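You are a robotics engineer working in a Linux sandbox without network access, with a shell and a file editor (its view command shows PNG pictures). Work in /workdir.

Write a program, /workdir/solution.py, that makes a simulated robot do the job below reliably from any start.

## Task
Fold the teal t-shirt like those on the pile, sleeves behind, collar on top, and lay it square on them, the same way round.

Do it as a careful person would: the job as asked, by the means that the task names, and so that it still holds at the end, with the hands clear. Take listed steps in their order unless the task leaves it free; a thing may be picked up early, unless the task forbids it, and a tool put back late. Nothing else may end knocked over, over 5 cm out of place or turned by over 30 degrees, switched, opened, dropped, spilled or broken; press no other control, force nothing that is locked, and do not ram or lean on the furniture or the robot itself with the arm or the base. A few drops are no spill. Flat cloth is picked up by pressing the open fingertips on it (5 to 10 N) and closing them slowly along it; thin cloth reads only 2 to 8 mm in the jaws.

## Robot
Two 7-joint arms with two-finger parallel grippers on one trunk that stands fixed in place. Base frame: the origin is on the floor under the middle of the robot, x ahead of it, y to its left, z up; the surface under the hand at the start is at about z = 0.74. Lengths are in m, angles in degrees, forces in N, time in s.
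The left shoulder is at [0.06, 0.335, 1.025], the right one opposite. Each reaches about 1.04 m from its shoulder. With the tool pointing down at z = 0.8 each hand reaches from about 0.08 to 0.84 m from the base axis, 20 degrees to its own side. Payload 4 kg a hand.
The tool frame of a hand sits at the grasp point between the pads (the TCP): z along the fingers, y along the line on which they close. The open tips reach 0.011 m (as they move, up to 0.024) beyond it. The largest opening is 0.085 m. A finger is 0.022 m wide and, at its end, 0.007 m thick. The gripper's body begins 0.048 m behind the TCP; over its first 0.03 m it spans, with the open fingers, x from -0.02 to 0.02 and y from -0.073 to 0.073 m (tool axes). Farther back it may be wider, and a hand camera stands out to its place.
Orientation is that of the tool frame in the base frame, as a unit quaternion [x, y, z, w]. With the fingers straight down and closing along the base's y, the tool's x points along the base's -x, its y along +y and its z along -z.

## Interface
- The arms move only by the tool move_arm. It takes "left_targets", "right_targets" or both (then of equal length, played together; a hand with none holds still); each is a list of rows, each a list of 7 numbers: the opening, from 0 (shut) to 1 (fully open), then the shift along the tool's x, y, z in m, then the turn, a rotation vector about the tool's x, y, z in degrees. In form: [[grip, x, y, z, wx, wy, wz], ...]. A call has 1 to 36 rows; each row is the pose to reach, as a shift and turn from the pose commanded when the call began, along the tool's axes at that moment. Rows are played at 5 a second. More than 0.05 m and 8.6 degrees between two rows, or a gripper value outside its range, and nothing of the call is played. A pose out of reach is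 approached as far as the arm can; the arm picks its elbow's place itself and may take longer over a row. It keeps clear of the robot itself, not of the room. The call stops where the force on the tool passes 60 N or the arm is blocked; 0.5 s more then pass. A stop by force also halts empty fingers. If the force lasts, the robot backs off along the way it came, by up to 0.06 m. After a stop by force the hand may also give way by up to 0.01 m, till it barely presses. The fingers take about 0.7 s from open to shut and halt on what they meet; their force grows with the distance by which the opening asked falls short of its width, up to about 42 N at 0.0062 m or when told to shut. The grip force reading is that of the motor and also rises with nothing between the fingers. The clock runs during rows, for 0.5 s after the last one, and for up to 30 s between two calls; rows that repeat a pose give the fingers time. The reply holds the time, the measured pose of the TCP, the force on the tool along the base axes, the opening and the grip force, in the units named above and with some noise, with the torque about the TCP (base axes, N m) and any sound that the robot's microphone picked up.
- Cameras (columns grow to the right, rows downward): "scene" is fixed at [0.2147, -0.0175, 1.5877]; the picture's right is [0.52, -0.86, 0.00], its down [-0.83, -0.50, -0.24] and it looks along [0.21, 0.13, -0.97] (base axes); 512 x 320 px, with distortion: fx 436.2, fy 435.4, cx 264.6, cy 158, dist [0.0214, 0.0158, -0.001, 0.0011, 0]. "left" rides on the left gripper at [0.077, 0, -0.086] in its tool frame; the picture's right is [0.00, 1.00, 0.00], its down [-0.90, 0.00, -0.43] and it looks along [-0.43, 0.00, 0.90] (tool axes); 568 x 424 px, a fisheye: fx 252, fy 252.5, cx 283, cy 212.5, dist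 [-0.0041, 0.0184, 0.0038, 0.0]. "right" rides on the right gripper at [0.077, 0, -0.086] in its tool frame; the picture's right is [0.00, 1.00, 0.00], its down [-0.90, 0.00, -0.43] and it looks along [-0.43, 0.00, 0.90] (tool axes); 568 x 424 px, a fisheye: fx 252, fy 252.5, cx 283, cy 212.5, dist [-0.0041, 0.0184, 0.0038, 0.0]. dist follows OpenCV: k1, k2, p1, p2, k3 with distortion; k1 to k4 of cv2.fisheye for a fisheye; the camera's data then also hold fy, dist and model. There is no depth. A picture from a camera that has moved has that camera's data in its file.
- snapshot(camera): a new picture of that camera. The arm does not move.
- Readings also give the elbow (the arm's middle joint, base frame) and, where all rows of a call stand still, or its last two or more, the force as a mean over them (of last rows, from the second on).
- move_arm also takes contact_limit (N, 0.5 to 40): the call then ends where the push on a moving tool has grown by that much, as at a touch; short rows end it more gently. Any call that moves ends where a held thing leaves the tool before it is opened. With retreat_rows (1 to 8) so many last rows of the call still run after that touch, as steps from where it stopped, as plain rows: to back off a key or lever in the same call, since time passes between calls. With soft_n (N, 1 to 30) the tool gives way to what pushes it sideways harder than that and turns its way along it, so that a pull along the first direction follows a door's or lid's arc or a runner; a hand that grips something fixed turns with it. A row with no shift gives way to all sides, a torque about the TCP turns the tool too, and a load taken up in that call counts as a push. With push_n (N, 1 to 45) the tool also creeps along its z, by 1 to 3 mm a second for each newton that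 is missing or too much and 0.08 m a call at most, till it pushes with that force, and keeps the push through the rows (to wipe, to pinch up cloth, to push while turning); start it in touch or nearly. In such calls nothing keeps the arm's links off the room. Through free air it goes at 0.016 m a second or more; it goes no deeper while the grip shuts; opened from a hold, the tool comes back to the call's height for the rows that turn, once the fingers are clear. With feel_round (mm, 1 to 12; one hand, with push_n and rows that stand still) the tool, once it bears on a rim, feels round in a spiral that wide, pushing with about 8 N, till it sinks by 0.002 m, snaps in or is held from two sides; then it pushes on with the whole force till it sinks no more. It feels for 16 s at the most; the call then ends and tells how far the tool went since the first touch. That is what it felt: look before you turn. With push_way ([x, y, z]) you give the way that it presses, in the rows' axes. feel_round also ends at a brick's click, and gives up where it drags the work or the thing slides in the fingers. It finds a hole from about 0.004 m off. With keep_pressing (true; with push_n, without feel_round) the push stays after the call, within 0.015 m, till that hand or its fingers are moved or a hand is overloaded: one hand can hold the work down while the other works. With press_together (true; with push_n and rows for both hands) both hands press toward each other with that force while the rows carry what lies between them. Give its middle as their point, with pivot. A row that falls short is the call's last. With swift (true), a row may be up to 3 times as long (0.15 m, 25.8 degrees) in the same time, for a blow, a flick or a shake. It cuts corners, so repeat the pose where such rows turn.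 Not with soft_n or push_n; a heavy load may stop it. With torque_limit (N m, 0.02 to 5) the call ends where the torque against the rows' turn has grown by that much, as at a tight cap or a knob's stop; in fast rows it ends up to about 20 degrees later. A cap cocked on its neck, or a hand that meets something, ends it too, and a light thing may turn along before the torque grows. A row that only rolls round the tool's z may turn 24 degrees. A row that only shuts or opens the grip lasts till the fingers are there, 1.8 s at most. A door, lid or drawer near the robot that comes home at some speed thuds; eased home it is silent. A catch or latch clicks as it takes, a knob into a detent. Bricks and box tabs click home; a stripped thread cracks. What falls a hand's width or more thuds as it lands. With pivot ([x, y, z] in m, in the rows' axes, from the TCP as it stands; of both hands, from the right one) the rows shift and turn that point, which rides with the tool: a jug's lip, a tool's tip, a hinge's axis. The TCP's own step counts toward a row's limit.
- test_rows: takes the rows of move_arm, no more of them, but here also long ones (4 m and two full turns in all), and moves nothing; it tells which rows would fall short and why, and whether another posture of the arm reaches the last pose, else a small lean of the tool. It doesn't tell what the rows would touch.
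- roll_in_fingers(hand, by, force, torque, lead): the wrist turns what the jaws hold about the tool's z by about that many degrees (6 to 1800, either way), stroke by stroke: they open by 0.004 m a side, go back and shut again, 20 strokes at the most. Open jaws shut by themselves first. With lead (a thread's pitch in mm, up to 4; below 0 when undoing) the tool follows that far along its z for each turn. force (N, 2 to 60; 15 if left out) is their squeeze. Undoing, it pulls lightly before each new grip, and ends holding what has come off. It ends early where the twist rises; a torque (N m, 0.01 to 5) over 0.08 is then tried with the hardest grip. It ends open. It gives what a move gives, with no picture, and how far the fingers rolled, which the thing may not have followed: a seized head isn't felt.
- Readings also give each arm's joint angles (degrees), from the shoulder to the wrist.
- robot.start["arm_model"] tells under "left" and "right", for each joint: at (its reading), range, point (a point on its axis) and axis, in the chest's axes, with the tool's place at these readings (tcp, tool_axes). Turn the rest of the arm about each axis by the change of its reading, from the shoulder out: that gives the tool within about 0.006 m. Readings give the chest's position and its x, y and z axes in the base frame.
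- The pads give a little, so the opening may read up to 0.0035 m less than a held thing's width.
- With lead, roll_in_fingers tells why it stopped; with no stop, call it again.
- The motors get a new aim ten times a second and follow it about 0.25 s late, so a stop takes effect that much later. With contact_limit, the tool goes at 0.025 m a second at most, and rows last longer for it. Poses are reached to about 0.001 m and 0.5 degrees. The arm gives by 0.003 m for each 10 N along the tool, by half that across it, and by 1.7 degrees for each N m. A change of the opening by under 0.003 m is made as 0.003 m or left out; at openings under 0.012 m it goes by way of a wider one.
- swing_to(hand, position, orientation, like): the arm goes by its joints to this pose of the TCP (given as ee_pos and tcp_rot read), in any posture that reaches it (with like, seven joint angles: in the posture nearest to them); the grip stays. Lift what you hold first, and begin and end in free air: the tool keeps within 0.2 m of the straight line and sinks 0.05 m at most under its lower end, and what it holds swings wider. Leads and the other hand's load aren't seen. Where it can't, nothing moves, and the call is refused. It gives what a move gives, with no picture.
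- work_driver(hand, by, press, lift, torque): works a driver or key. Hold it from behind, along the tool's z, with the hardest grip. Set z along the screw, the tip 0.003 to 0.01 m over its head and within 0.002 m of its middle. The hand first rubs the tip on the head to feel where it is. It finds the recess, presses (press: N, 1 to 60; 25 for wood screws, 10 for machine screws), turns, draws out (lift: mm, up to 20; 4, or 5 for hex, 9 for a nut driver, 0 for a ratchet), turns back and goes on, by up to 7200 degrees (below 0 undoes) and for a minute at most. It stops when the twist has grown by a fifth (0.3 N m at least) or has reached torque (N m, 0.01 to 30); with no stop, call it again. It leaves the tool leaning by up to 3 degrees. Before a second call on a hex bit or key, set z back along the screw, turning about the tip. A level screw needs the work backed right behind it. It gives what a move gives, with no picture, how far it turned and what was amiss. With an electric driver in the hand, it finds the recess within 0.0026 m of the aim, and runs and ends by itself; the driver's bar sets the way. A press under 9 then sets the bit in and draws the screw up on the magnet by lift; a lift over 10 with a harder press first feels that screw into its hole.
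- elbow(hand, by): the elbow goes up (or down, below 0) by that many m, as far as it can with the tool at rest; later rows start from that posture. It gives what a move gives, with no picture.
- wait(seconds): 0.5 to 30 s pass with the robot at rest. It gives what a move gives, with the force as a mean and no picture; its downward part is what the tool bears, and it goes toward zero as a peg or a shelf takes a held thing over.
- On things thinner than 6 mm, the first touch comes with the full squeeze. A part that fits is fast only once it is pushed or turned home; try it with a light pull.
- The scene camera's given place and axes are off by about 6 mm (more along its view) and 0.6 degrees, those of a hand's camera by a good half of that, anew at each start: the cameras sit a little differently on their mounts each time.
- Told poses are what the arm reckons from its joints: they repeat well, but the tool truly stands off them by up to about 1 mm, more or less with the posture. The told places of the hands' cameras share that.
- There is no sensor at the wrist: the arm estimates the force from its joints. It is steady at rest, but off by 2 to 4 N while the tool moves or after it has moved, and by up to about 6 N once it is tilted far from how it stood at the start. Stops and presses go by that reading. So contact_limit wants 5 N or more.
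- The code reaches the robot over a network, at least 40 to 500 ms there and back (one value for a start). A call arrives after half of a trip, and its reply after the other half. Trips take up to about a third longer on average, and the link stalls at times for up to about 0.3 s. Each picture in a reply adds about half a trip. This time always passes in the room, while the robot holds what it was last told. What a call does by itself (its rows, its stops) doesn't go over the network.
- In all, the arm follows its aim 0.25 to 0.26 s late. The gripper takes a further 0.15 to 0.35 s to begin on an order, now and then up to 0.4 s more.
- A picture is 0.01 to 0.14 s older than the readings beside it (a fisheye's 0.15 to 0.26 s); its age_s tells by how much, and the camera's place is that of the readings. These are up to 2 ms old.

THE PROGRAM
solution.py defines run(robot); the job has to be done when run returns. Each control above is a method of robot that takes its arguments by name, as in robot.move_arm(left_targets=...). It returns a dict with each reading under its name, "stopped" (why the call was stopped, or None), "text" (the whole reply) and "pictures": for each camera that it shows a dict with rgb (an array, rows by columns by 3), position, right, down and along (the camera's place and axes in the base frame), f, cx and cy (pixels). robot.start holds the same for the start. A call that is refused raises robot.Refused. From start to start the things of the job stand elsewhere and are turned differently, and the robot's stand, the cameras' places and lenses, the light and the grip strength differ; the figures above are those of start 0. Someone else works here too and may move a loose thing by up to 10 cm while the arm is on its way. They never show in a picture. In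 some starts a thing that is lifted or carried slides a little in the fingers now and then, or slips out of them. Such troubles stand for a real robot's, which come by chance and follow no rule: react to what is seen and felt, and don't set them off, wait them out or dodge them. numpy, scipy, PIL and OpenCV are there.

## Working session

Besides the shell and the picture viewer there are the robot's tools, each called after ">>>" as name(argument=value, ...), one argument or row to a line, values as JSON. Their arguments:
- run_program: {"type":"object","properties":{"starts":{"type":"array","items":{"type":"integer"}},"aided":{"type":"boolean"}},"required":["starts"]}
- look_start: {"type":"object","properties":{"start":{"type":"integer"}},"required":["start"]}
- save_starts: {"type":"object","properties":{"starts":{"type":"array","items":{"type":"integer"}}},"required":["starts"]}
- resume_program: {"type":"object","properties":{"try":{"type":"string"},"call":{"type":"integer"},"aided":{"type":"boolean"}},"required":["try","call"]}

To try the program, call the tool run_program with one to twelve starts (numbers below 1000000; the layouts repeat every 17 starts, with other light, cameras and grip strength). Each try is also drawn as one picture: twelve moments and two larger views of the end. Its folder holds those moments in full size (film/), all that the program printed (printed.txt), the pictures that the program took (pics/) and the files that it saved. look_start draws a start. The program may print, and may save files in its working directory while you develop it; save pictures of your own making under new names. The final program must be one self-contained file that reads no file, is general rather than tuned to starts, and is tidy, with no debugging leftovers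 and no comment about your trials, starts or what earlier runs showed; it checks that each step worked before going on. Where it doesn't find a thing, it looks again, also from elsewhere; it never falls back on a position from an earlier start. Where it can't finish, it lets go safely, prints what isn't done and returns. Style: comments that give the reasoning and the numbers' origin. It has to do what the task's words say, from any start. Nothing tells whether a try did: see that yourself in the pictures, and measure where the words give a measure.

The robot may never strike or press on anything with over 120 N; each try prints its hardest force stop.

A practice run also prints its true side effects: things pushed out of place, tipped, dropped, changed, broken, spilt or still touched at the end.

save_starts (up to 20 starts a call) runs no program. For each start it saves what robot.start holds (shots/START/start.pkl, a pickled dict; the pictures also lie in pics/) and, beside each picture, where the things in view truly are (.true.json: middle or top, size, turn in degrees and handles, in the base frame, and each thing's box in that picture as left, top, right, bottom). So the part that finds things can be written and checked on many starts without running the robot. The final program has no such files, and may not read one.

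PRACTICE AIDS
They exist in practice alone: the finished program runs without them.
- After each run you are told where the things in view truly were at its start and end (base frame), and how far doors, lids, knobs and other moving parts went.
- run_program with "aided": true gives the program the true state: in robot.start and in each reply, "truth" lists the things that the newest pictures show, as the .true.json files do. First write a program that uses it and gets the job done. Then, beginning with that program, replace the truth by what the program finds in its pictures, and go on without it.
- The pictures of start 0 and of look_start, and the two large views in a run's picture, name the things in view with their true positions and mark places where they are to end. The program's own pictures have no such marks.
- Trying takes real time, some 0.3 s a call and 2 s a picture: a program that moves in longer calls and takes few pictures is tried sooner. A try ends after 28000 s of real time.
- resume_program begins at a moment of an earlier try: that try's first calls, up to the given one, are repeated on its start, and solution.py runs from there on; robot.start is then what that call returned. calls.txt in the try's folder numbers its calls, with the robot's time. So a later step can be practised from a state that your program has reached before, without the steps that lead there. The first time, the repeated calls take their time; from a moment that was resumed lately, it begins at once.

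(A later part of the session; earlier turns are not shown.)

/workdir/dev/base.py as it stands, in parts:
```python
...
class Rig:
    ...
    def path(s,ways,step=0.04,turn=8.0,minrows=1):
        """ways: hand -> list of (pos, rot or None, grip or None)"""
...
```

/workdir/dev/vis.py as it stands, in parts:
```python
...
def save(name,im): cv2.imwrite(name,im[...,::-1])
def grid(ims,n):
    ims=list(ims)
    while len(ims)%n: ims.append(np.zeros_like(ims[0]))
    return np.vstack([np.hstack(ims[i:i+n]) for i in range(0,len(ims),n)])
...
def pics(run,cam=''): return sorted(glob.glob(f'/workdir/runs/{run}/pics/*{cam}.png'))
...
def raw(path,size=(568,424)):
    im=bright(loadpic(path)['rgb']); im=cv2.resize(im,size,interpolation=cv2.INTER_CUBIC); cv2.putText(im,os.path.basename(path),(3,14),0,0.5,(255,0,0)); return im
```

View /tmp/a.png

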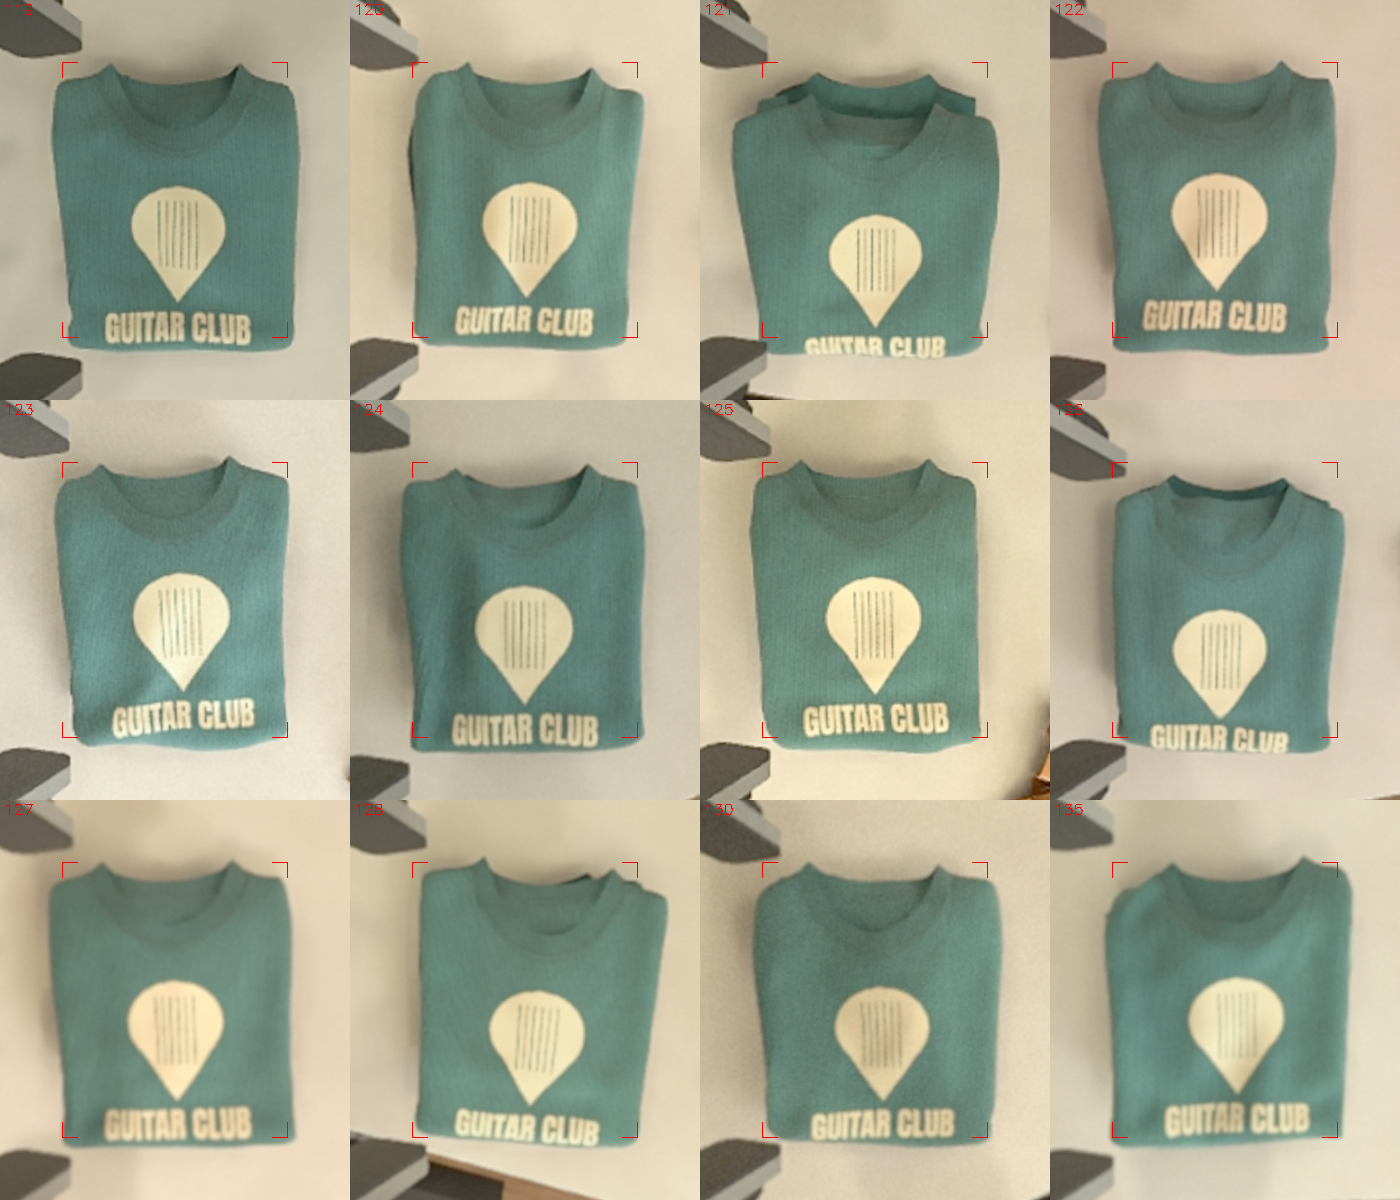

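View /tmp/b.png

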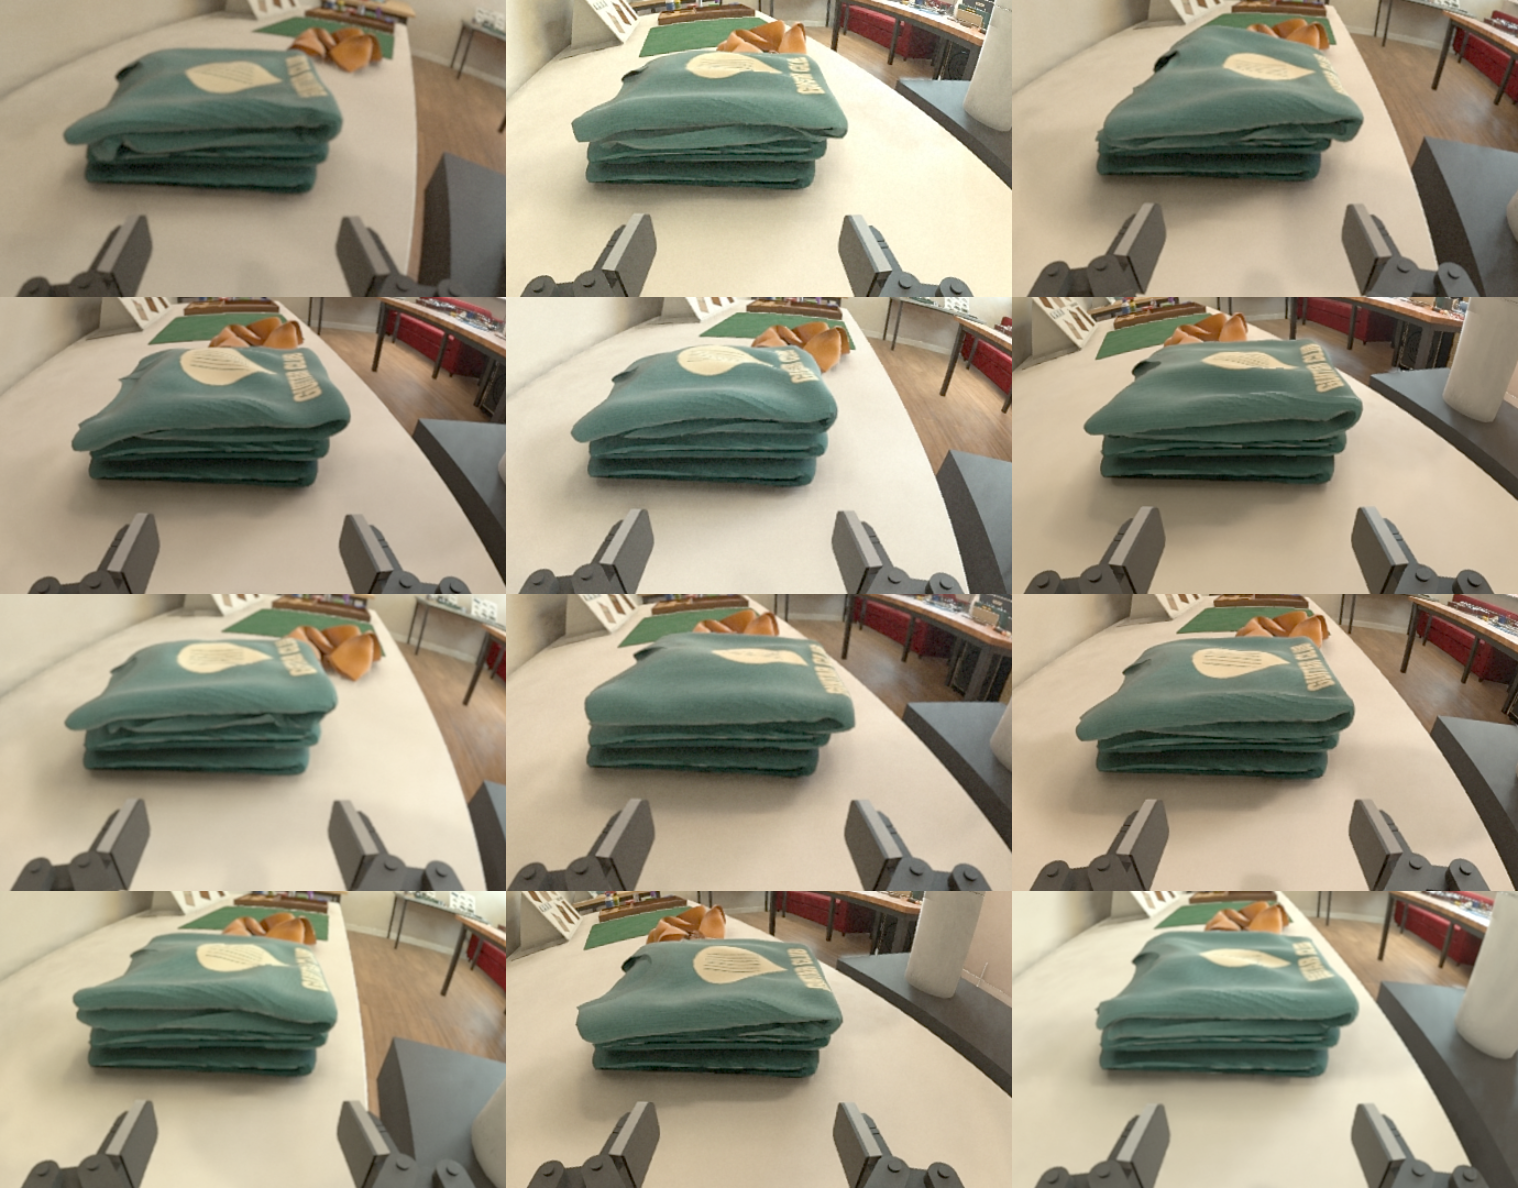

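```bash
cd /workdir; grep 'E0.4\|E0.3[6-9]' runs/008_start135/log.txt | cut -c1-220; grep -h HOVER runs/008*/log.txt | awk '{print $2, $(NF-3), $(NF-1)}' | sort -k1 -n | tail -n 5;  grep -h HOVER runs/008*/log.txt | awk '{print $2, $(NF-3), $(NF-1)}' | sort -k2 -n | head -n 4; grep -h '^shirt' runs/008*/log.txt | awk '{print $(NF-1), $NF}' | sort -n | head -n 4; grep -h "^plan" runs/008*/log.txt | grep -v None | cut -c1-200
```

```text
  t=115.4 | l [0.354, -0.174, 0.802] F[-0.7, 0.9, 0.6] w0.0848 g0.2 q[-12, 107, -75, 116, -14, -18, 123] | r [0.391, -0.317, 1.009] F[-0.3, -0.1, 0.9] w0.0852 g0.1 q[9, 11, -12, 106, 22, 73, -121] E0.42 
0.0074 0.6895 (0.641,
0.0089 0.74 (0.599,
0.0093 0.8771 (0.818,
0.0098 0.7134 (0.648,
0.0099 0.7507 (0.678,
0.0045 0.6221 (0.604,
0.0039 0.6633 (0.653,
0.0059 0.6723 (0.649,
0.0053 0.6849 (0.671,
0.8055 0.7352
0.8207 0.7019
0.8532 0.7675
0.8622 0.7755
```

```bash
cd /workdir; cat > /tmp/t.py <<'EOF'
import re,glob,numpy as np
np.set_printoptions(precision=3,suppress=True,linewidth=200)
for d in sorted(glob.glob('/workdir/runs/006*')):
    L=open(d+'/log.txt').read()
    for tag in ('strip',):
        m=re.search('TRUTH '+tag+' (.*)',L)
        if not m: continue
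        t=eval(m.group(1)); s=re.search(r'STRIP \[\s*(\S+)\s+(\S+?)\s*\] (\S+)',L); x,y,a=map(float,s.groups()); a=np.radians(a)
        R=np.array([[np.cos(a),np.sin(a)],[-np.sin(a),np.cos(a)]]); c=np.array(t['own_corners'])
        print(d[-7:],t['top_z'],t['lies_open'],*[np.r_[R@(p[:2]-[x,y]),p[2]-0.74] for p in c])
EOF
python3 /tmp/t.py; python3 - <<'EOF'
import sys; sys.path.insert(0,'/workdir/dev')
from vis import *
ims=[]
for k in (119,125,122):
    r=f'008_start{k}'
    ims+=[raw(pics(r,'right')[i],(500,373)) for i in (-4,-3,-2)]
save('/tmp/a.png',grid(ims,3))
EOF
```

```text
_start0 0.766 0.5 [-0.001  0.034  0.002] [ 0.    -0.02   0.002] [0.337 0.043 0.008] [0.338 0.04  0.007]
_start1 0.748 1.0 [0.001 0.161 0.002] [ 0.008 -0.172  0.002] [ 0.356 -0.251  0.003] [0.346 0.254 0.003]
start11 0.767 0.48 [0.005 0.006 0.002] [ 0.005 -0.014  0.001] [0.34  0.025 0.011] [0.341 0.044 0.01 ]
start12 0.764 0.5 [-0.002  0.015  0.002] [ 0.004 -0.01   0.001] [0.336 0.032 0.005] [ 0.339 -0.067  0.001]
start13 0.763 0.53 [0.001 0.029 0.002] [ 0.    -0.03   0.001] [0.338 0.051 0.005] [ 0.353 -0.013  0.011]
_start2 0.759 0.76 [-0.     0.02   0.002] [ 0.001 -0.159  0.002] [ 0.347 -0.243  0.002] [0.341 0.003 0.001]
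_start3 0.762 0.51 [0.006 0.022 0.001] [ 0.006 -0.019  0.002] [0.342 0.045 0.005] [0.348 0.006 0.012]
_start4 0.766 0.53 [0.007 0.025 0.002] [ 0.012 -0.028  0.001] [0.352 0.046 0.005] [ 0.355 -0.012  0.013]
_start5 0.763 0.51 [0.003 0.03  0.002] [ 0.002 -0.03   0.001] [0.344 0.049 0.005] [ 0.344 -0.069  0.001]
_start6 0.762 0.49 [0.009 0.013 0.002] [ 0.009 -0.015  0.001] [0.354 0.04  0.005] [ 0.351 -0.072  0.001]
_start7 0.765 0.52 [0.011 0.024 0.002] [ 0.005 -0.023  0.002] [0.347 0.063 0.005] [ 0.344 -0.037  0.009]
_start9 0.765 0.52 [0.005 0.024 0.001] [ 0.001 -0.026  0.002] [0.338 0.03  0.009] [0.345 0.024 0.013]
```

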